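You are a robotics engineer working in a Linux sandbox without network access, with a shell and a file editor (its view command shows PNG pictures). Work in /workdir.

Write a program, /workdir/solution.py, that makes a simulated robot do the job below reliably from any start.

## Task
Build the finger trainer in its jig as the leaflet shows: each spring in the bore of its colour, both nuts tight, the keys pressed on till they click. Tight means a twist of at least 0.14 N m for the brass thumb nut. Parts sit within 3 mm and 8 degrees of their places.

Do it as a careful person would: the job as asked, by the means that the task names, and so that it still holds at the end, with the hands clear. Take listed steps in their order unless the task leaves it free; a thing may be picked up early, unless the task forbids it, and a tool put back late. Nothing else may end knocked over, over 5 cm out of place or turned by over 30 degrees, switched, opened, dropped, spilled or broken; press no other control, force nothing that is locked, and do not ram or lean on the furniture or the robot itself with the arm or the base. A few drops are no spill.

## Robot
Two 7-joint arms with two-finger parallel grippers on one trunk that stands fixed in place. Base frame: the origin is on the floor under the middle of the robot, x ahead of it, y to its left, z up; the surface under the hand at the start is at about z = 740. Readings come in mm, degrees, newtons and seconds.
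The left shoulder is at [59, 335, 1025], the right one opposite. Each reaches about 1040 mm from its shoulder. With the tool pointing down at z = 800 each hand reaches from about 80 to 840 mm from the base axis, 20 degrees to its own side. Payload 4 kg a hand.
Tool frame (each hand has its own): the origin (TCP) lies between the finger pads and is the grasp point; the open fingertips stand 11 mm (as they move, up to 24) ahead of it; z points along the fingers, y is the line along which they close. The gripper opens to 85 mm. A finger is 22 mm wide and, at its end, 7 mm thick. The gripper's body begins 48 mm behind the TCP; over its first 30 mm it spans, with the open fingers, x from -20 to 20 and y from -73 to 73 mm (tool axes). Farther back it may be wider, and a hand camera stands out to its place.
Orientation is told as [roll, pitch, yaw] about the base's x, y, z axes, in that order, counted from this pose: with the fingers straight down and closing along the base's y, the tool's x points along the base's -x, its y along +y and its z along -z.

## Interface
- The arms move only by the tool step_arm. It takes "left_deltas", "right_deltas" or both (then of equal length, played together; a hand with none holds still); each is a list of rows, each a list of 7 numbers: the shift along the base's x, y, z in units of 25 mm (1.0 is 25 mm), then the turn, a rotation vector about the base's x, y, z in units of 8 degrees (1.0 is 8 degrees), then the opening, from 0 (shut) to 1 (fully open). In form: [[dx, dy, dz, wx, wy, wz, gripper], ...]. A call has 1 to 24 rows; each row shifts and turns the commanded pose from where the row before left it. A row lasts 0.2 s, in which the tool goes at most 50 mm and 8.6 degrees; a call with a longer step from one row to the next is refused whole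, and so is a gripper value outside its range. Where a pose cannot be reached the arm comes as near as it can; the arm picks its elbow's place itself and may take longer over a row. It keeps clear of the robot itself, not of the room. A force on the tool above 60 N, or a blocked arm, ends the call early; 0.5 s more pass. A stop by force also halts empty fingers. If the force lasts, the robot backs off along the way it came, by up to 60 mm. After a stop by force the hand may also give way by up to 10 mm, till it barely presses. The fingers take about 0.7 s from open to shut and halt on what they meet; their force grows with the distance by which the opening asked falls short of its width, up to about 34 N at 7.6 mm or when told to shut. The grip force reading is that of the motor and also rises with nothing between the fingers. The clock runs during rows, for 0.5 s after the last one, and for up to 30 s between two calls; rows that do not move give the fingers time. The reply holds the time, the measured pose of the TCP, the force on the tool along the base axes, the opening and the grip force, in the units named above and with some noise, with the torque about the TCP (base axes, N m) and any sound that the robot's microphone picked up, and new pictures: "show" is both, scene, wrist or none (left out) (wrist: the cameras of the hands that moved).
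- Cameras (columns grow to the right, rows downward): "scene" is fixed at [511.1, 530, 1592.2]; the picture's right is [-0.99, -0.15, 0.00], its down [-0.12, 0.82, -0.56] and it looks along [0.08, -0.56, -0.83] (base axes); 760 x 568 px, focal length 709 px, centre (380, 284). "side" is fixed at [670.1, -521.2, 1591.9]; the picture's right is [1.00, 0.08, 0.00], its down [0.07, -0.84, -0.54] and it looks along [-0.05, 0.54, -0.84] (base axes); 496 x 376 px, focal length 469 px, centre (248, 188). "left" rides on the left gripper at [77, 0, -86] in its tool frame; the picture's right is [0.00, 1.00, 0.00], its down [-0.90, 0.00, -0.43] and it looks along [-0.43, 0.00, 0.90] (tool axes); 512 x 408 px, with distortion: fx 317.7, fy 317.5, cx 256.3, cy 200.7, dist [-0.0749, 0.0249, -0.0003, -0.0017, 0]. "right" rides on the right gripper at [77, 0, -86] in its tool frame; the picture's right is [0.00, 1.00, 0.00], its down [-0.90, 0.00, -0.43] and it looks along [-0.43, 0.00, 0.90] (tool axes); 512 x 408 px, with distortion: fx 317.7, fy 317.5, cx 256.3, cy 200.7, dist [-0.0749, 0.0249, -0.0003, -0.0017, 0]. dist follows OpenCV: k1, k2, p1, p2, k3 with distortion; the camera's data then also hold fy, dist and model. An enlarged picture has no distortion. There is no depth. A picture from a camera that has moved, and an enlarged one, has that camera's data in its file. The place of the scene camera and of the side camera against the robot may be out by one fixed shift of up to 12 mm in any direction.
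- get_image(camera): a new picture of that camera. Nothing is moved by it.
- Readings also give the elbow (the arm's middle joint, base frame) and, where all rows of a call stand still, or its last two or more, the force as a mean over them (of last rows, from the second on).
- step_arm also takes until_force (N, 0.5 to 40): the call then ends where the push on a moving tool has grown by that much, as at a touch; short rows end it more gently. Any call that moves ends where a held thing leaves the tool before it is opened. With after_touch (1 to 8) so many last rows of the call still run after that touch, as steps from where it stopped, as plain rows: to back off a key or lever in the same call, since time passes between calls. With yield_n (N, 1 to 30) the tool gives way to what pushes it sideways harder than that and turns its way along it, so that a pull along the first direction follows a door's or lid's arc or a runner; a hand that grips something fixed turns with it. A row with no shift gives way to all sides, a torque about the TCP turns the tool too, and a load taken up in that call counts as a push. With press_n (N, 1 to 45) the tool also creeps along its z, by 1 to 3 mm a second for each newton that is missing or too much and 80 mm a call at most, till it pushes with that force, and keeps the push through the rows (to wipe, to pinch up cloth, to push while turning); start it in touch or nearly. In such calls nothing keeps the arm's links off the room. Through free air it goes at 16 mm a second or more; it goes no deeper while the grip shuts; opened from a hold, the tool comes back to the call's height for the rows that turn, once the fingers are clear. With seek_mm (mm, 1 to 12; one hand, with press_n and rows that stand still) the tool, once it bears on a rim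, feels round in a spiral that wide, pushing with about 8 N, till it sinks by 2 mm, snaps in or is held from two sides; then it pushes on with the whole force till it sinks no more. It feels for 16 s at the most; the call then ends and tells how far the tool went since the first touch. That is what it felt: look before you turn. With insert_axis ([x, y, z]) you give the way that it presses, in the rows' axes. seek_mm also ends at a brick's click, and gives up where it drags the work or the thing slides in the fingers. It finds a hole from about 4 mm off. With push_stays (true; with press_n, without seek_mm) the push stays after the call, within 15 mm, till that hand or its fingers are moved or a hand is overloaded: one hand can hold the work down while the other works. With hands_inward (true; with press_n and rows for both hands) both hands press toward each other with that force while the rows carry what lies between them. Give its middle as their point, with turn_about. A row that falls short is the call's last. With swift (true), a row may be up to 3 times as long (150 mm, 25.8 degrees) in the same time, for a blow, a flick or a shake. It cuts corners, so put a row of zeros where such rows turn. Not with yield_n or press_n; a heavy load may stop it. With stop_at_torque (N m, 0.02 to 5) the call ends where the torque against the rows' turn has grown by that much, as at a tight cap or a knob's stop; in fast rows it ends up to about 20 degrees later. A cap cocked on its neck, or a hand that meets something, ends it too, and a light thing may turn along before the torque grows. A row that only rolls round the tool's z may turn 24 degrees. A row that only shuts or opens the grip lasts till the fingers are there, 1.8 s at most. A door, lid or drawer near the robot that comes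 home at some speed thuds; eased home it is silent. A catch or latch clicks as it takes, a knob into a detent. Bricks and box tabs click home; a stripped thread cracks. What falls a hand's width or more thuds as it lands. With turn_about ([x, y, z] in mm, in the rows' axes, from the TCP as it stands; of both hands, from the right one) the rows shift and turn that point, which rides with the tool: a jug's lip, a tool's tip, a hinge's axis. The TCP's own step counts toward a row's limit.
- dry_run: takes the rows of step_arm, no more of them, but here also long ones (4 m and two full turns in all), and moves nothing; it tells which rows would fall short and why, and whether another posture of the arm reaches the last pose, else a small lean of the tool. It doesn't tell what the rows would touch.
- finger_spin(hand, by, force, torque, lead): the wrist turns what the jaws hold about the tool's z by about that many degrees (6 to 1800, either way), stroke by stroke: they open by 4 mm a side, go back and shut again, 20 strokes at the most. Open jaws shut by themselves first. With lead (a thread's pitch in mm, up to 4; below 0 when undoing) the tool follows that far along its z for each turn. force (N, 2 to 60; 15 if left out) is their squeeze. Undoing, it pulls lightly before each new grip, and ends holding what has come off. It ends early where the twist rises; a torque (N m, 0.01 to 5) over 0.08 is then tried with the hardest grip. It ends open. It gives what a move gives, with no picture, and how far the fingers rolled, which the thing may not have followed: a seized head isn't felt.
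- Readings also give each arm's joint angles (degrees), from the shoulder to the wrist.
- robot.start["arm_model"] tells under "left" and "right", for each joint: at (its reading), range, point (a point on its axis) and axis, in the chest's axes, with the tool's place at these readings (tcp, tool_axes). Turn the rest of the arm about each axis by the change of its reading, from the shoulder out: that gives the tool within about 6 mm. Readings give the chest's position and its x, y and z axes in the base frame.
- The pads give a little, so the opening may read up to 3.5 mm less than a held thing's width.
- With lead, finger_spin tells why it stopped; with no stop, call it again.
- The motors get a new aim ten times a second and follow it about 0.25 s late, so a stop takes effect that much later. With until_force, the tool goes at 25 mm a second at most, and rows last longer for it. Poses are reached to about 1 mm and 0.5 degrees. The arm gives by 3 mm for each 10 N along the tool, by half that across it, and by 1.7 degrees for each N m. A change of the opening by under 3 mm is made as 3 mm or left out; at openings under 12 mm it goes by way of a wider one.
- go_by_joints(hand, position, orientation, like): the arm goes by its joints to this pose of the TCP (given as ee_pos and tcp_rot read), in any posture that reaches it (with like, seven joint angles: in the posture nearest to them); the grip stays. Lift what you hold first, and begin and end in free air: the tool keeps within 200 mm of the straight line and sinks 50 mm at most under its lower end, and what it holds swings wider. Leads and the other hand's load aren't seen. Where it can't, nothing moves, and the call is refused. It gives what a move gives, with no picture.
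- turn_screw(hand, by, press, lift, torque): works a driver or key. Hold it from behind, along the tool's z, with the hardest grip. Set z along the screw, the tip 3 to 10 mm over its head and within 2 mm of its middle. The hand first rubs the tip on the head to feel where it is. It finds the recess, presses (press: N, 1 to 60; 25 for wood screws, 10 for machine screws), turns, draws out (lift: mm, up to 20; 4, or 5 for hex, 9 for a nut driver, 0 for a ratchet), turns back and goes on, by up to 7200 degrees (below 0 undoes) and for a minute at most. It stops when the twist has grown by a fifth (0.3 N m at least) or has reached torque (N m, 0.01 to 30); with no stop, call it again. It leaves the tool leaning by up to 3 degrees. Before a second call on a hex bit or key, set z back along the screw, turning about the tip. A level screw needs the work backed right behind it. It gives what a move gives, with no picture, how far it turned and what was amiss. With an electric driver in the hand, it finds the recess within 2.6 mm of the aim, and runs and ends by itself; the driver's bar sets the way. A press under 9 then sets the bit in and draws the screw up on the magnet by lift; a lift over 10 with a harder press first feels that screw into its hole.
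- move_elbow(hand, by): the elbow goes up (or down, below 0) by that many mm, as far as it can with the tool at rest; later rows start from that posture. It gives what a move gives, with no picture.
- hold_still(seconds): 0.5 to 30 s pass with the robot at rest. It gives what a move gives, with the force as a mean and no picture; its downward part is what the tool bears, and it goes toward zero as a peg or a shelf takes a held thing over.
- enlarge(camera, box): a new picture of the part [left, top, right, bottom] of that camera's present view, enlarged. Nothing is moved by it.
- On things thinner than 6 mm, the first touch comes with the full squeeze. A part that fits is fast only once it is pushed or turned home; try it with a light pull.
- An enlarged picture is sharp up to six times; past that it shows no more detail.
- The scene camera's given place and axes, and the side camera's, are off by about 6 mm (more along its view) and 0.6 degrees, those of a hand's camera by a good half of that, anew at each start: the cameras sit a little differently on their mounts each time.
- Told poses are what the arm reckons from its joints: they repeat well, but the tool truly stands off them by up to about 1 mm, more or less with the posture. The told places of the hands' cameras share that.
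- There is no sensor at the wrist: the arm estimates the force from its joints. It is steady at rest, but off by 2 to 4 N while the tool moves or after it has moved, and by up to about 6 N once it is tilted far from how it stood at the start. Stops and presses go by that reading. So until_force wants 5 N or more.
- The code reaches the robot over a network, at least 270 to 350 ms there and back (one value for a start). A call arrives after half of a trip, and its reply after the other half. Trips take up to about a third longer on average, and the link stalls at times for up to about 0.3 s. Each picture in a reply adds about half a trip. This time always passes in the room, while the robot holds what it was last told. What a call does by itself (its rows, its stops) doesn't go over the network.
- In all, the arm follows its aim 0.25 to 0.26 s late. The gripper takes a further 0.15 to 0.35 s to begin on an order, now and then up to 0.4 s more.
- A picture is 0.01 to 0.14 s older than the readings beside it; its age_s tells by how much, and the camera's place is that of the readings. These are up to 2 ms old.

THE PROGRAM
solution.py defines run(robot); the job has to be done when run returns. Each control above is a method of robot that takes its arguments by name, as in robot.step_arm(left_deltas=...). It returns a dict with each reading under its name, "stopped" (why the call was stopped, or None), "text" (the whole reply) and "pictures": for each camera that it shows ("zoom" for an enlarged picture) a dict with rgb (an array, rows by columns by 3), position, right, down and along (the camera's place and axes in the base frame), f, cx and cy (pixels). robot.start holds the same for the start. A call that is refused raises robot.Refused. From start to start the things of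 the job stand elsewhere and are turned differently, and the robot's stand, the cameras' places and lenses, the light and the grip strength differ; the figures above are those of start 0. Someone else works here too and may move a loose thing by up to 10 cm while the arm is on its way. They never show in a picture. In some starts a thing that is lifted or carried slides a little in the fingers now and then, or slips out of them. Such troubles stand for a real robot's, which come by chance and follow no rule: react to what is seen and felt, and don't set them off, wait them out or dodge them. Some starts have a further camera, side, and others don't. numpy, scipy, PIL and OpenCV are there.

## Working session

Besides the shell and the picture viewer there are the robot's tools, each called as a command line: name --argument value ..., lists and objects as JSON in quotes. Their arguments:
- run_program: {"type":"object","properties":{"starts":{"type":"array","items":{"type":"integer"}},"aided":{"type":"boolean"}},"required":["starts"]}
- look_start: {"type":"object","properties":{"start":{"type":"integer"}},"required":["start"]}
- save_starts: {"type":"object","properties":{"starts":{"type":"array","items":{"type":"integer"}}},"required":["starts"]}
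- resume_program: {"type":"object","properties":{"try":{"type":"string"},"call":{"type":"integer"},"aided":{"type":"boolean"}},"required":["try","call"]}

Start 0 reads:
time: 0.0
left_ee_pos: [507.7, 194.9, 993.6]
left_tcp_rot: [0.0, 0.0, 0.0]
left_contact_force: [0.0, 0.0, 0.0]
left_ft_torque: [0.0, 0.0, 0.0]
left_grip_width: 85.1
left_grip_force: 0.1
left_joint angles: [-13.2, 32.0, -49.0, 84.5, 24.5, 74.5, 142.0]
left_elbow: [272.1, 387.1, 1384.0]
right_ee_pos: [522.0, -149.6, 1010.9]
right_tcp_rot: [0.2, -0.1, 0.1]
right_contact_force: [0.0, 0.0, 0.0]
right_ft_torque: [0.0, 0.0, 0.0]
right_grip_width: 85.1
right_grip_force: 0.1
right_joint angles: [-2.2, 32.6, -40.6, 76.6, 20.9, 78.1, 142.1]
right_elbow: [283.0, -346.1, 1381.1]
chest position: [0.0, 0.2, 1024.7]
chest axes: [[1.0, -0.0004, 0.0], [0.0004, 1.0, 0.0], [0.0, 0.0, 1.0]]
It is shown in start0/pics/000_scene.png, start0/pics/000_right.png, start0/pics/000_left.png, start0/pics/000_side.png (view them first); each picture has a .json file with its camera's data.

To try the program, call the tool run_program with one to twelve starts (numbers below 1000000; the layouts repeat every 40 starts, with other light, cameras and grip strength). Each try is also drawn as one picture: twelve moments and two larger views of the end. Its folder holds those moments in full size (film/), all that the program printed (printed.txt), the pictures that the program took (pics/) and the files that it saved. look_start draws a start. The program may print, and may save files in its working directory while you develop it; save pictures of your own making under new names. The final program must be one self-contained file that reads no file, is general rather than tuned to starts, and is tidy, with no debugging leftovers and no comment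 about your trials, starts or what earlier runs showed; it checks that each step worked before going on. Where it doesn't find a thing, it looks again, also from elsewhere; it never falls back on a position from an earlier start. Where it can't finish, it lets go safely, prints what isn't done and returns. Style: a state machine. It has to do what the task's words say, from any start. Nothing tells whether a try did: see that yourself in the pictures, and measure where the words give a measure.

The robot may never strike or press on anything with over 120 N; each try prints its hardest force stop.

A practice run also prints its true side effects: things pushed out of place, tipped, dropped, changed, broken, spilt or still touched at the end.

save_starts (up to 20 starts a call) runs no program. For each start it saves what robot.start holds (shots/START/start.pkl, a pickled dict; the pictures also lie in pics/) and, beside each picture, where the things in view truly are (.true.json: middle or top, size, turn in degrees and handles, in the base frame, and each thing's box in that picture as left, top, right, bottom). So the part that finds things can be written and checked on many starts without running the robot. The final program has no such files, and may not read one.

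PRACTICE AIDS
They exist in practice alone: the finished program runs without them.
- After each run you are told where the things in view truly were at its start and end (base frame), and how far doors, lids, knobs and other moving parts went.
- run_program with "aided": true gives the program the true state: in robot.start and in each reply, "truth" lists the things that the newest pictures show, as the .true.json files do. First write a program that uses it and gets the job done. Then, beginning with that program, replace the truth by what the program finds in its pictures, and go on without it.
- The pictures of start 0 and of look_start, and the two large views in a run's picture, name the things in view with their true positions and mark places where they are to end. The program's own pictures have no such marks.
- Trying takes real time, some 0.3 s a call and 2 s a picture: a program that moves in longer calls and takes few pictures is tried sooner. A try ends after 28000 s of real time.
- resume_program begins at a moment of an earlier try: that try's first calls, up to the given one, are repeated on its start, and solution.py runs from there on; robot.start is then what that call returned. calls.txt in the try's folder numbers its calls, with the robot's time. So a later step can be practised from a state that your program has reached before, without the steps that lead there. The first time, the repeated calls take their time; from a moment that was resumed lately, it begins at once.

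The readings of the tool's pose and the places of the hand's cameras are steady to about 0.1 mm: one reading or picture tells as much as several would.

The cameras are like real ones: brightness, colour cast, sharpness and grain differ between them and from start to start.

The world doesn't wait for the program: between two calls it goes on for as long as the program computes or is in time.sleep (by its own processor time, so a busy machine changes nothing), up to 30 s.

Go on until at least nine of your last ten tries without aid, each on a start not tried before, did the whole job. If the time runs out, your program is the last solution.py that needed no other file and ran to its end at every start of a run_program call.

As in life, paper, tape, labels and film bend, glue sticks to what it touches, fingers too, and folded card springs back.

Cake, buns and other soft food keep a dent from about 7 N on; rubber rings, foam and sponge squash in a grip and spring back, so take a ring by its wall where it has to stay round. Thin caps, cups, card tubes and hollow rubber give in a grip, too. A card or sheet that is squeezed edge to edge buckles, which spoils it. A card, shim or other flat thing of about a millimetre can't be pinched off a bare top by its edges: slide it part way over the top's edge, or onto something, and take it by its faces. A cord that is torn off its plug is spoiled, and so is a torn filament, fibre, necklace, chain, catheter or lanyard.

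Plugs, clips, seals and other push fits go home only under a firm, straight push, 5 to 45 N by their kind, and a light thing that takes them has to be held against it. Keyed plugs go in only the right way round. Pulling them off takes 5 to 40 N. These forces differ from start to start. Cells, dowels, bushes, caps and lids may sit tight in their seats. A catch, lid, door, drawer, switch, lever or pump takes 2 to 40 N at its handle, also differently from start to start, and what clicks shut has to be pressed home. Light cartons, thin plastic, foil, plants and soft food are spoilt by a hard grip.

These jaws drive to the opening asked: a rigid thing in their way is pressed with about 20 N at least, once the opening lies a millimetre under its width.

```bash
cd /workdir; ls -laR . | head -50; nproc; free -g; python3 -V
```

```text
.:
total 16
drwxr-xr-x  4 agent agent 4096 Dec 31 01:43 .
drwxr-xr-x 22 root  root  4096 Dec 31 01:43 ..
drwxr-xr-x  2 agent agent 4096 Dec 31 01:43 pics
drwxr-xr-x  3 agent agent 4096 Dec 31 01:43 start0

./pics:
total 8
drwxr-xr-x 2 agent agent 4096 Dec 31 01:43 .
drwxr-xr-x 4 agent agent 4096 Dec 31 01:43 ..

./start0:
total 12
drwxr-xr-x 3 agent agent 4096 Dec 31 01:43 .
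drwxr-xr-x 4 agent agent 4096 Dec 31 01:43 ..
drwxr-xr-x 2 agent agent 4096 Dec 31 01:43 pics

./start0/pics:
total 1560
drwxr-xr-x 2 agent agent   4096 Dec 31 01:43 .
drwxr-xr-x 3 agent agent   4096 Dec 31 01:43 ..
-rw-r--r-- 1 agent agent    271 Jan  1  1970 000_left.json
-rw-r--r-- 1 agent agent 262174 Jan  1  1970 000_left.png
-rw-r--r-- 1 agent agent    275 Jan  1  1970 000_right.json
-rw-r--r-- 1 agent agent 299891 Jan  1  1970 000_right.png
-rw-r--r-- 1 agent agent    194 Jan  1  1970 000_scene.json
-rw-r--r-- 1 agent agent 715532 Jan  1  1970 000_scene.png
-rw-r--r-- 1 agent agent    194 Jan  1  1970 000_side.json
-rw-r--r-- 1 agent agent 282648 Jan  1  1970 000_side.png
2
               total        used        free      shared  buff/cache   available
Mem:               3           0           3           0           0           3
Swap:              0           0           0
Python 3.13.15
```

View /workdir/start0/pics/000_scene.png

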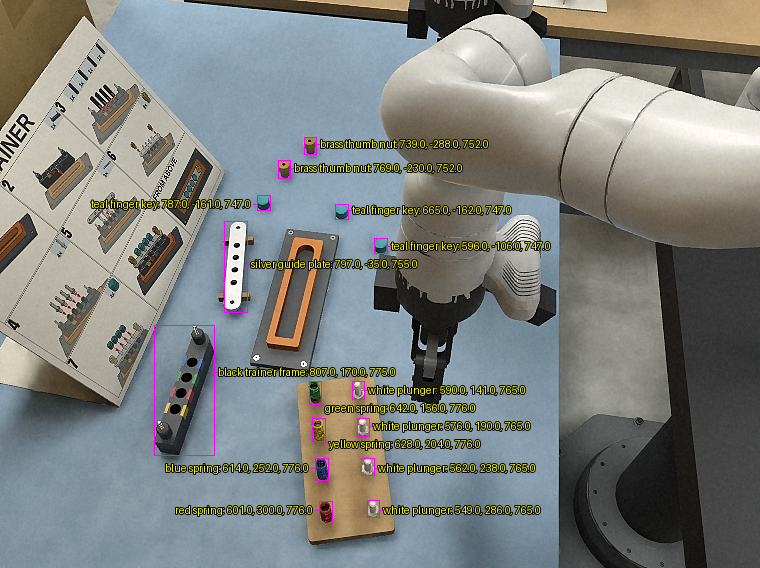

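View /workdir/start0/pics/000_right.png

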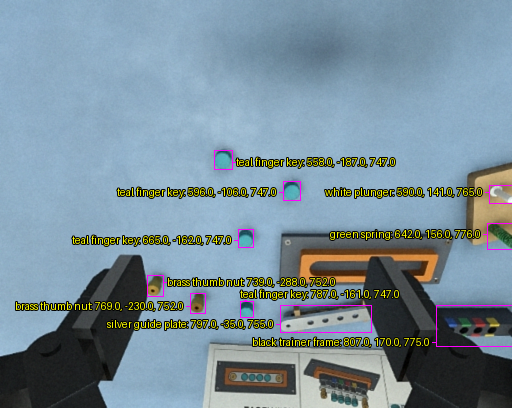

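View /workdir/start0/pics/000_left.png

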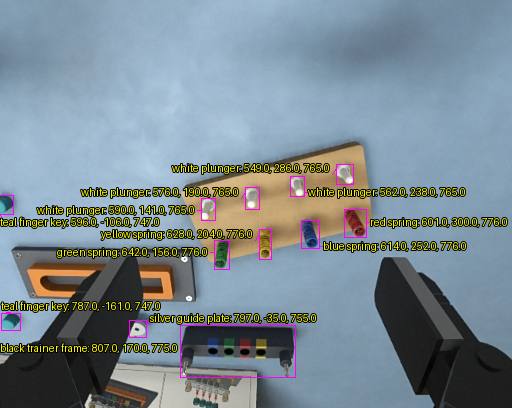

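View /workdir/start0/pics/000_side.png

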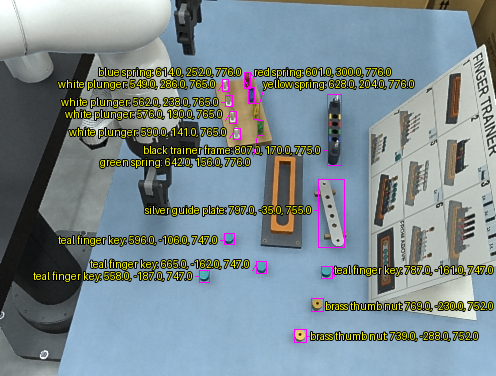

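save_starts --starts '[0,1,2,3,4,5,6,7,8,9,10,11,12,13,14,15,16,17,18,19]'

```text
shots/0: start.pkl, pics/000_scene.true.json, pics/000_right.true.json, pics/000_left.true.json, pics/000_side.true.json
shots/1: start.pkl, pics/000_scene.true.json, pics/000_right.true.json, pics/000_left.true.json, pics/000_side.true.json
shots/2: start.pkl, pics/000_scene.true.json, pics/000_right.true.json, pics/000_left.true.json, pics/000_side.true.json
shots/3: start.pkl, pics/000_scene.true.json, pics/000_right.true.json, pics/000_left.true.json, pics/000_side.true.json
shots/4: start.pkl, pics/000_scene.true.json, pics/000_right.true.json, pics/000_left.true.json, pics/000_side.true.json
shots/5: start.pkl, pics/000_scene.true.json, pics/000_right.true.json, pics/000_left.true.json, pics/000_side.true.json
shots/6: start.pkl, pics/000_scene.true.json, pics/000_right.true.json, pics/000_left.true.json, pics/000_side.true.json
shots/7: start.pkl, pics/000_scene.true.json, pics/000_right.true.json, pics/000_left.true.json, pics/000_side.true.json
shots/8: start.pkl, pics/000_scene.true.json, pics/000_right.true.json, pics/000_left.true.json, pics/000_side.true.json
shots/9: start.pkl, pics/000_scene.true.json, pics/000_right.true.json, pics/000_left.true.json, pics/000_side.true.json
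shots/10: start.pkl, pics/000_scene.true.json, pics/000_right.true.json, pics/000_left.true.json, pics/000_side.true.json
shots/11: start.pkl, pics/000_scene.true.json, pics/000_right.true.json, pics/000_left.true.json, pics/000_side.true.json
shots/12: start.pkl, pics/000_scene.true.json, pics/000_right.true.json, pics/000_left.true.json, pics/000_side.true.json
shots/13: start.pkl, pics/000_scene.true.json, pics/000_right.true.json, pics/000_left.true.json, pics/000_side.true.json
shots/14: start.pkl, pics/000_scene.true.json, pics/000_right.true.json, pics/000_left.true.json, pics/000_side.true.json
shots/15: start.pkl, pics/000_scene.true.json, pics/000_right.true.json, pics/000_left.true.json, pics/000_side.true.json
shots/16: start.pkl, pics/000_scene.true.json, pics/000_right.true.json, pics/000_left.true.json, pics/000_side.true.json
shots/17: start.pkl, pics/000_scene.true.json, pics/000_right.true.json, pics/000_left.true.json, pics/000_side.true.json
shots/18: start.pkl, pics/000_scene.true.json, pics/000_right.true.json, pics/000_left.true.json, pics/000_side.true.json
shots/19: start.pkl, pics/000_scene.true.json, pics/000_right.true.json, pics/000_left.true.json, pics/000_side.true.json
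```

```bash
cd /workdir; cat start0/pics/*.json; ls -R shots | head -40; pip list 2>/dev/null
```

```text
{"position": [431.2, 195.3, 1080.5], "right": [0.0012, 1.0, -0.0005], "down": [0.902, -0.001, 0.4318], "along": [0.4318, -0.0009, -0.902], "f": 317.7, "cx": 256.3, "cy": 200.7, "fy": 317.5, "dist": [-0.0749, 0.0249, -0.0003, -0.0017, 0], "model": "radial", "age_s": 0.04}{"position": [445.2, -150.2, 1097.3], "right": [-0.0008, 1.0, 0.0038], "down": [0.9017, -0.0009, 0.4324], "along": [0.4324, 0.0038, -0.9017], "f": 317.7, "cx": 256.3, "cy": 200.7, "fy": 317.5, "dist": [-0.0749, 0.0249, -0.0003, -0.0017, 0], "model": "radial", "age_s": 0.032}{"position": [511.1, 530.0, 1592.2], "right": [-0.9888, -0.1489, 0.0], "down": [-0.123, 0.8164, -0.5643], "along": [0.084, -0.558, -0.8256], "f": 709.0, "cx": 380.0, "cy": 284.0, "age_s": 0.048}{"position": [670.1, -521.2, 1591.9], "right": [0.9965, 0.084, 0.0], "down": [0.0707, -0.8382, -0.5408], "along": [-0.0454, 0.5389, -0.8411], "f": 468.8, "cx": 248.0, "cy": 188.0, "age_s": 0.05}shots:
0
1
10
11
12
13
14
15
16
17
18
19
2
3
4
5
6
7
8
9

shots/0:
pics
start.pkl

shots/0/pics:
000_left.json
000_left.png
000_left.true.json
000_right.json
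000_right.png
000_right.true.json
000_scene.json
000_scene.png
000_scene.true.json
000_side.json
000_side.png
000_side.true.json
```

save_starts --starts '[20,21,22,23,24,25,26,27,28,29,30,31,32,33,34,35,36,37,38,39]'

```text
shots/20: start.pkl, pics/000_scene.true.json, pics/000_right.true.json, pics/000_left.true.json, pics/000_side.true.json
shots/21: start.pkl, pics/000_scene.true.json, pics/000_right.true.json, pics/000_left.true.json, pics/000_side.true.json
shots/22: start.pkl, pics/000_scene.true.json, pics/000_right.true.json, pics/000_left.true.json, pics/000_side.true.json
shots/23: start.pkl, pics/000_scene.true.json, pics/000_right.true.json, pics/000_left.true.json, pics/000_side.true.json
shots/24: start.pkl, pics/000_scene.true.json, pics/000_right.true.json, pics/000_left.true.json, pics/000_side.true.json
shots/25: start.pkl, pics/000_scene.true.json, pics/000_right.true.json, pics/000_left.true.json, pics/000_side.true.json
shots/26: start.pkl, pics/000_scene.true.json, pics/000_right.true.json, pics/000_left.true.json, pics/000_side.true.json
shots/27: start.pkl, pics/000_scene.true.json, pics/000_right.true.json, pics/000_left.true.json, pics/000_side.true.json
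shots/28: start.pkl, pics/000_scene.true.json, pics/000_right.true.json, pics/000_left.true.json, pics/000_side.true.json
shots/29: start.pkl, pics/000_scene.true.json, pics/000_right.true.json, pics/000_left.true.json, pics/000_side.true.json
shots/30: start.pkl, pics/000_scene.true.json, pics/000_right.true.json, pics/000_left.true.json, pics/000_side.true.json
shots/31: start.pkl, pics/000_scene.true.json, pics/000_right.true.json, pics/000_left.true.json, pics/000_side.true.json
shots/32: start.pkl, pics/000_scene.true.json, pics/000_right.true.json, pics/000_left.true.json, pics/000_side.true.json
shots/33: start.pkl, pics/000_scene.true.json, pics/000_right.true.json, pics/000_left.true.json, pics/000_side.true.json
shots/34: start.pkl, pics/000_scene.true.json, pics/000_right.true.json, pics/000_left.true.json, pics/000_side.true.json
shots/35: start.pkl, pics/000_scene.true.json, pics/000_right.true.json, pics/000_left.true.json, pics/000_side.true.json
shots/36: start.pkl, pics/000_scene.true.json, pics/000_right.true.json, pics/000_left.true.json, pics/000_side.true.json
shots/37: start.pkl, pics/000_scene.true.json, pics/000_right.true.json, pics/000_left.true.json, pics/000_side.true.json
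shots/38: start.pkl, pics/000_scene.true.json, pics/000_right.true.json, pics/000_left.true.json, pics/000_side.true.json
shots/39: start.pkl, pics/000_scene.true.json, pics/000_right.true.json, pics/000_left.true.json, pics/000_side.true.json
```

```bash
cd /workdir; cat shots/0/pics/000_scene.true.json; echo; python3 -c "
import pickle,numpy as np
d=pickle.load(open('shots/0/start.pkl','rb'))
for k,v in d.items():
    if k=='pictures':
        for c,p in v.items(): print(c,{a:(b.shape if hasattr(b,'shape') else b) for a,b in p.items()})
    else: print(k,repr(v))
import cv2,scipy,PIL
print(cv2.__version__,scipy.__version__,np.__version__)
"
```

```text
{"time_s": 0.0, "things": [{"name": "black trainer frame", "centre": [807.0, 170.0, 775.0], "size": [156.0, 24.0, 70.0], "yaw": -91.0, "tilt": 0, "foot_top_z": [740.0, 810.0], "box": [154, 325, 214, 455]}, {"name": "silver guide plate", "centre": [797.0, -35.0, 755.0], "size": [156.0, 24.0, 6.0], "yaw": -79.0, "tilt": 0, "foot_top_z": [752.0, 758.0], "box": [224, 221, 247, 312]}, {"name": "yellow spring", "centre": [628.0, 204.0, 776.0], "size": [13.0, 13.0, 40.0], "yaw": -74.0, "tilt": 0, "foot_top_z": [756.0, 796.0], "box": [312, 418, 325, 441]}, {"name": "white plunger", "centre": [549.0, 286.0, 765.0], "size": [15.0, 15.0, 42.0], "yaw": -74.0, "tilt": 0, "foot_top_z": [744.0, 786.0], "box": [367, 500, 379, 517]}, {"name": "red spring", "centre": [601.0, 300.0, 776.0], "size": [13.0, 13.0, 40.0], "yaw": -74.0, "tilt": 0, "foot_top_z": [756.0, 796.0], "box": [319, 501, 332, 523]}, {"name": "white plunger", "centre": [562.0, 238.0, 765.0], "size": [15.0, 15.0, 42.0], "yaw": -74.0, "tilt": 0, "foot_top_z": [744.0, 786.0], "box": [361, 458, 374, 475]}, {"name": "green spring", "centre": [642.0, 156.0, 776.0], "size": [13.0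, 13.0, 40.0], "yaw": -74.0, "tilt": 0, "foot_top_z": [756.0, 796.0], "box": [309, 381, 321, 404]}, {"name": "white plunger", "centre": [576.0, 190.0, 765.0], "size": [15.0, 15.0, 42.0], "yaw": -74.0, "tilt": 0, "foot_top_z": [744.0, 786.0], "box": [357, 418, 369, 436]}, {"name": "blue spring", "centre": [614.0, 252.0, 776.0], "size": [13.0, 13.0, 40.0], "yaw": -74.0, "tilt": 0, "foot_top_z": [756.0, 796.0], "box": [315, 458, 328, 480]}, {"name": "white plunger", "centre": [590.0, 141.0, 765.0], "size": [15.0, 15.0, 42.0], "yaw": -74.0, "tilt": 0, "foot_top_z": [744.0, 786.0], "box": [352, 381, 364, 399]}, {"name": "teal finger key", "centre": [596.0, -106.0, 747.0], "size": [19.0, 19.0, 14.0], "yaw": -119.0, "tilt": 0, "foot_top_z": [740.0, 754.0], "box": [374, 238, 387, 253]}, {"name": "teal finger key", "centre": [558.0, -187.0, 747.0], "size": [19.0, 19.0, 14.0], "yaw": -97.0, "tilt": 0, "foot_top_z": [740.0, 754.0]}, {"name": "teal finger key", "centre": [665.0, -162.0, 747.0], "size": [19.0, 19.0, 14.0], "yaw": -90.0, "tilt": 0, "foot_top_z": [740.0, 754.0], "box": [335, 204, 348, 219]}, {"name": "teal finger key", "centre": [787.0, -161.0, 747.0], "size": [19.0, 19.0, 14.0], "yaw": -117.0, "tilt": 0, "foot_top_z": [740.0, 754.0], "box": [257, 195, 270, 210]}, {"name": "brass thumb nut", "centre": [769.0, -230.0, 752.0], "size": [19.0, 19.0, 24.0], "yaw": -82.0, "tilt": 0, "foot_top_z": [740.0, 764.0], "box": [278, 160, 290, 178]}, {"name": "brass thumb nut", "centre": [739.0, -288.0, 752.0], "size": [19.0, 19.0, 24.0], "yaw": -107.0, "tilt": 0, "foot_top_z": [740.0, 764.0], "box": [304, 137, 316, 154]}]}
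stopped None
text 'time: 0.0\nleft_ee_pos: [507.7, 194.9, 993.6]\nleft_tcp_rot: [0.0, 0.0, 0.0]\nleft_contact_force: [0.0, 0.0, 0.0]\nleft_ft_torque: [0.0, 0.0, 0.0]\nleft_grip_width: 85.1\nleft_grip_force: 0.1\nleft_joint angles: [-13.2, 32.0, -49.0, 84.5, 24.5, 74.5, 142.0]\nleft_elbow: [272.1, 387.1, 1384.0]\nright_ee_pos: [522.0, -149.6, 1010.9]\nright_tcp_rot: [0.2, -0.1, 0.1]\nright_contact_force: [0.0, 0.0, 0.0]\nright_ft_torque: [0.0, 0.0, 0.0]\nright_grip_width: 85.1\nright_grip_force: 0.1\nright_joint angles: [-2.2, 32.6, -40.6, 76.6, 20.9, 78.1, 142.1]\nright_elbow: [283.0, -346.1, 1381.1]\nchest position: [0.0, 0.2, 1024.7]\nchest axes: [[1.0, -0.0004, 0.0], [0.0004, 1.0, 0.0], [0.0, 0.0, 1.0]]'
time 0.0
left_ee_pos [507.7, 194.9, 993.6]
left_tcp_rot [0.0, 0.0, 0.0]
left_contact_force [0.0, 0.0, 0.0]
left_ft_torque [0.0, 0.0, 0.0]
left_grip_width 85.1
left_grip_force 0.1
left_joint angles [-13.2, 32.0, -49.0, 84.5, 24.5, 74.5, 142.0]
left_elbow [272.1, 387.1, 1384.0]
right_ee_pos [522.0, -149.6, 1010.9]
right_tcp_rot [0.2, -0.1, 0.1]
right_contact_force [0.0, 0.0, 0.0]
right_ft_torque [0.0, 0.0, 0.0]
right_grip_width 85.1
right_grip_force 0.1
right_joint angles [-2.2, 32.6, -40.6, 76.6, 20.9, 78.1, 142.1]
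right_elbow [283.0, -346.1, 1381.1]
chest position [0.0, 0.2, 1024.7]
chest axes [[1.0, -0.0004, 0.0], [0.0004, 1.0, 0.0], [0.0, 0.0, 1.0]]
scene {'position': (3,), 'right': (3,), 'down': (3,), 'along': (3,), 'f': 709.0, 'cx': 380.0, 'cy': 284.0, 'age_s': 0.048, 'rgb': (568, 760, 3)}
right {'position': (3,), 'right': (3,), 'down': (3,), 'along': (3,), 'f': 317.7, 'cx': 256.3, 'cy': 200.7, 'fy': 317.5, 'dist': (5,), 'model': 'radial', 'age_s': 0.032, 'rgb': (408, 512, 3)}
left {'position': (3,), 'right': (3,), 'down': (3,), 'along': (3,), 'f': 317.7, 'cx': 256.3, 'cy': 200.7, 'fy': 317.5, 'dist': (5,), 'model': 'radial', 'age_s': 0.04, 'rgb': (408, 512, 3)}
side {'position': (3,), 'right': (3,), 'down': (3,), 'along': (3,), 'f': 468.8, 'cx': 248.0, 'cy': 188.0, 'age_s': 0.05, 'rgb': (376, 496, 3)}
arm_model {'left': {'at': [-13.16, 32.04, -49.0, 84.54, 24.54, 74.54, 141.98], 'range': [[-175.0, 175.0], [-126.0, 126.0], [-175.0, 175.0], [2.0, 145.0], [-175.0, 175.0], [-117.0, 117.0], [-175.0, 175.0]], 'point': [[60.0, 330.0, -128.4], [58.8, 335.2, 0.0], [166.0, 366.9, 178.3], [271.6, 387.3, 359.2], [426.9, 258.5, 306.4], [507.2, 195.4, 278.3], [507.2, 195.2, 110.8]], 'axis': [[0.0, 0.0, -1.0], [-0.2277, 0.9737, 0.0], [0.5165, 0.1208, 0.8477], [0.4736, 0.7845, -0.4003], [0.7593, -0.594, -0.2657], [0.6161, 0.7876, 0.0], [0.0006, -0.0005, -1.0]], 'slides': [False, False, False, False, False, False, False], 'tcp': [507.3, 195.1, -31.2], 'tool_axes': [[-1.0, 0.0002, -0.0006], [0.0002, 1.0, -0.0005], [0.0006, -0.0005, -1.0]]}, 'right': {'at': [-2.22, 32.61, -40.62, 76.55, 20.87, 78.15, 142.08], 'range': [[-175.0, 175.0], [-126.0, 126.0], [-175.0, 175.0], [2.0, 145.0], [-175.0, 175.0], [-117.0, 117.0], [-175.0, 175.0]], 'point': [[60.0, -330.0, -128.4], [59.8, -335.4, 0.0], [172.9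, -346.1, 177.2], [282.9, -345.5, 356.6], [440.3, -214.7, 316.8], [521.8, -150.6, 295.4], [522.0, -149.8, 127.9]], 'axis': [[0.0, 0.0, 1.0], [0.0387, 0.9993, 0.0], [-0.5386, 0.0209, -0.8423], [-0.5186, 0.7797, 0.3509], [-0.7711, -0.6038, 0.202], [-0.6162, 0.7876, 0.0022], [-0.0013, -0.0038, 1.0]], 'slides': [False, False, False, False, False, False, False], 'tcp': [522.1, -149.3, -14.1], 'tool_axes': [[-1.0, -0.0021, -0.0013], [-0.0021, 1.0, 0.0038], [0.0013, 0.0038, -1.0]]}}
4.12.0 1.16.1 2.3.5
```

```bash
cd /workdir; mkdir -p view; cat > montage.py <<'EOF'
import pickle,numpy as np,cv2,sys
def m(ids,cam,out,cols,scale=1):
    ims=[]
    for i in ids:
        d=pickle.load(open(f'shots/{i}/start.pkl','rb'))
        if cam not in d['pictures']: continue
        im=d['pictures'][cam]['rgb'][:,:,::-1].copy()
        cv2.putText(im,str(i),(5,25),0,0.9,(0,0,255),2)
        ims.append(cv2.resize(im,None,fx=scale,fy=scale,interpolation=cv2.INTER_AREA))
    while len(ims)%cols: ims.append(np.zeros_like(ims[0]))
    cv2.imwrite(out,np.vstack([np.hstack(ims[i:i+cols]) for i in range(0,len(ims),cols)]))
m(range(0,9),'scene','view/s0.png',3,0.85)
m(range(9,18),'scene','view/s1.png',3,0.85)
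m(range(18,30),'scene','view/s2.png',4,0.65)
m(range(30,40),'scene','view/s3.png',4,0.65)
d=pickle.load(open(f'shots/0/start.pkl','rb'))
im=d['pictures']['scene']['rgb'][:,:,::-1]
cv2.imwrite('view/leaf0.png',cv2.resize(im[0:420,0:240],None,fx=3.5,fy=3.5,interpolation=cv2.INTER_CUBIC))
for i in range(40):
    d=pickle.load(open(f'shots/{i}/start.pkl','rb'))
    print(i,list(d['pictures']),d['left_ee_pos'],d['right_ee_pos'],d['chest position'],d['pictures']['scene']['position'],d['pictures']['scene']['f'],d['pictures']['left']['f'])
EOF
python3 montage.py
```

```text
0 ['scene', 'right', 'left', 'side'] [507.7, 194.9, 993.6] [522.0, -149.6, 1010.9] [0.0, 0.2, 1024.7] [ 511.1  530.  1592.2] 709.0 317.7
1 ['scene', 'right', 'left', 'side'] [490.0, 235.3, 1029.8] [496.0, -222.7, 1057.4] [0.0, -0.1, 1024.9] [1052.1 -399.9 1579.5] 588.8 317.7
2 ['scene', 'right', 'left', 'side'] [509.9, 188.5, 994.8] [517.7, -165.1, 1027.9] [0.2, -0.1, 1024.8] [1104.6  522.6 1394.2] 630.9 317.7
3 ['scene', 'right', 'left', 'side'] [498.3, 217.2, 1050.6] [438.4, -139.5, 1078.4] [0.1, -0.1, 1024.8] [ 360.4  762.8 1356.3] 730.1 317.7
4 ['scene', 'right', 'left', 'side'] [290.6, 589.7, 1091.9] [505.7, -198.0, 1017.8] [-0.0, 0.0, 1024.8] [ 526.6 -710.1 1531.1] 638.8 317.7
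5 ['scene', 'right', 'left', 'side'] [474.7, 264.2, 1000.0] [499.3, -214.4, 1045.3] [0.0, -0.1, 1024.8] [ 435.1 -693.  1328.7] 727.8 317.7
6 ['scene', 'right', 'left', 'side'] [487.6, 237.9, 984.6] [524.2, -140.2, 1029.9] [0.1, -0.2, 1024.7] [ 510.3 -635.9 1395.4] 631.9 317.7
7 ['scene', 'right', 'left', 'side'] [491.7, 231.9, 1068.1] [493.5, -229.5, 1028.4] [0.1, 0.1, 1024.8] [ 502.6 -590.  1528.8] 649.3 317.7
8 ['scene', 'right', 'left', 'side'] [469.1, 273.7, 1085.3] [512.0, -181.6, 1037.3] [-0.0, 0.1, 1024.8] [ 540.6 -506.4 1540.9] 605.7 317.7
9 ['scene', 'right', 'left', 'side'] [484.2, 247.3, 1026.7] [519.1, -160.7, 999.7] [0.1, 0.1, 1025.0] [1095.4 -403.4 1491.9] 587.1 317.7
10 ['scene', 'right', 'left', 'side'] [476.9, 260.9, 1044.4] [508.2, -192.8, 1008.4] [0.1, 0.1, 1024.8] [ 237.4 -631.  1386. ] 740.9 317.7
11 ['scene', 'right', 'left', 'side'] [490.0, 235.4, 1035.0] [435.0, -150.5, 1089.9] [0.2, 0.0, 1024.8] [ 802.8 -676.4 1417.1] 658.6 317.7
12 ['scene', 'right', 'left', 'side'] [507.5, 194.4, 1015.7] [430.9, -161.1, 1089.1] [0.1, -0.2, 1024.8] [ 796.3 -587.1 1575. ] 639.5 317.7
13 ['scene', 'right', 'left', 'side'] [484.4, 246.8, 1008.8] [425.3, -174.8, 1080.3] [-0.0, -0.1, 1024.7] [ 539.8 -681.8 1402.7] 655.5 317.7
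14 ['scene', 'right', 'left', 'side'] [479.0, 255.9, 1049.8] [513.7, -177.4, 988.5] [0.1, 0.0, 1024.9] [1119.1 -439.2 1453.6] 631.2 317.7
15 ['scene', 'right', 'left', 'side'] [532.6, 331.1, 996.4] [507.3, -194.6, 1042.5] [-0.1, -0.0, 1024.8] [1024.1 -597.1 1435.5] 645.0 317.7
16 ['scene', 'right', 'left', 'side'] [485.8, 330.2, 993.6] [522.3, -149.6, 1034.9] [0.2, -0.1, 1024.8] [ 532.  -603.5 1478.9] 572.3 317.7
17 ['scene', 'right', 'left', 'side'] [503.0, 205.6, 1041.3] [434.6, -150.1, 1077.6] [0.1, 0.1, 1024.9] [ 369.4 -790.2 1785.4] 780.3 317.7
18 ['scene', 'right', 'left', 'side'] [482.8, 248.9, 1023.8] [444.1, -118.9, 1038.9] [0.2, -0.1, 1024.7] [ 505.2 -603.4 1469.6] 585.6 317.7
19 ['scene', 'right', 'left', 'side'] [502.7, 207.7, 985.0] [505.0, -201.7, 997.5] [-0.0, -0.1, 1024.8] [ 928.4 -595.5 1499.7] 572.1 317.7
20 ['scene', 'right', 'left', 'side'] [554.3, 335.4, 990.6] [449.2, -97.8, 1062.0] [0.0, -0.1, 1025.0] [ 978.6 -429.9 1520.4] 626.2 317.7
21 ['scene', 'right', 'left', 'side'] [470.7, 270.7, 1089.9] [513.7, -177.1, 1025.8] [-0.1, -0.1, 1024.7] [ 517.1 -702.7 1403.4] 656.4 317.7
22 ['scene', 'right', 'left', 'side'] [497.9, 217.6, 1022.0] [490.2, -235.8, 1063.3] [-0.1, -0.1, 1024.8] [1007.6 -818.4 1733.4] 780.3 317.7
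23 ['scene', 'right', 'left', 'side'] [522.4, 301.9, 1046.0] [523.8, -143.7, 1019.7] [-0.0, 0.1, 1024.9] [ 541.5 -710.1 1318.6] 648.2 317.7
24 ['scene', 'right', 'left', 'side'] [419.0, 188.7, 1088.4] [513.3, -180.2, 1010.5] [0.0, 0.1, 1024.7] [ 525.5 -505.8 1527.4] 617.7 317.7
25 ['scene', 'right', 'left', 'side'] [500.4, 211.7, 1025.6] [520.0, -157.2, 1003.5] [0.1, 0.2, 1024.7] [ 317.3 -713.6 1332.9] 759.0 317.7
26 ['scene', 'right', 'left', 'side'] [466.9, 278.2, 1068.3] [448.2, -102.4, 1068.4] [-0.1, 0.0, 1024.8] [ 360.5 -630.8 1414.5] 663.6 317.7
27 ['scene', 'right', 'left', 'side'] [460.8, 288.6, 1021.1] [516.3, -169.8, 1039.9] [0.2, -0.1, 1024.9] [ 471.7 -496.8 1527.6] 676.9 317.7
28 ['scene', 'right', 'left', 'side'] [503.4, 204.4, 1011.5] [503.2, -205.0, 1018.6] [0.1, 0.2, 1024.8] [1015.6 -393.4 1671.6] 625.6 317.7
29 ['scene', 'right', 'left', 'side'] [477.8, 259.0, 1083.0] [501.4, -209.7, 1052.2] [0.0, -0.1, 1024.9] [1156.3  306.6 1471.2] 648.8 317.7
30 ['scene', 'right', 'left', 'side'] [472.2, 267.3, 1059.6] [437.1, -141.9, 1074.3] [0.1, 0.1, 1024.8] [ 773.9 -672.4 1431. ] 674.8 317.7
31 ['scene', 'right', 'left', 'side'] [497.7, 218.2, 1010.2] [500.2, -212.9, 1030.6] [0.0, 0.1, 1024.7] [1014.5 -953.9 1529. ] 780.3 317.7
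32 ['scene', 'right', 'left', 'side'] [469.0, 275.1, 1029.5] [513.5, -177.4, 1024.3] [0.0, 0.1, 1024.7] [ 398.9  666.7 1329.8] 735.0 317.7
33 ['scene', 'right', 'left', 'side'] [508.8, 192.0, 1017.5] [526.2, -133.9, 999.6] [0.0, 0.1, 1024.7] [1045.7  188.1 1585.3] 680.3 317.7
34 ['scene', 'right', 'left', 'side'] [466.1, 279.8, 1023.7] [511.4, -183.4, 998.3] [-0.0, -0.1, 1024.7] [1111.6 -360.9 1557.8] 591.3 317.7
35 ['scene', 'right', 'left', 'side'] [506.8, 194.9, 1041.2] [505.1, -201.9, 1008.0] [0.1, -0.1, 1024.8] [1054.9 -249.4 1618.3] 582.1 317.7
36 ['scene', 'right', 'left', 'side'] [529.7, 322.2, 997.9] [512.1, -183.3, 1035.1] [-0.0, 0.2, 1024.8] [ 917.4 -615.1 1440.3] 673.2 317.7
37 ['scene', 'right', 'left', 'side'] [485.2, 245.0, 1034.4] [497.8, -218.3, 997.5] [0.0, 0.1, 1024.7] [ 250.9  641.2 1329.8] 730.9 317.7
38 ['scene', 'right', 'left', 'side'] [473.7, 266.3, 1009.4] [433.5, -153.0, 1069.9] [-0.1, -0.1, 1024.8] [ 767.  -585.9 1498.7] 635.9 317.7
39 ['scene', 'right', 'left', 'side'] [482.9, 249.7, 1035.2] [524.3, -140.6, 1016.4] [0.2, 0.1, 1024.8] [ 493.3 -584.  1476.2] 605.4 317.7
```

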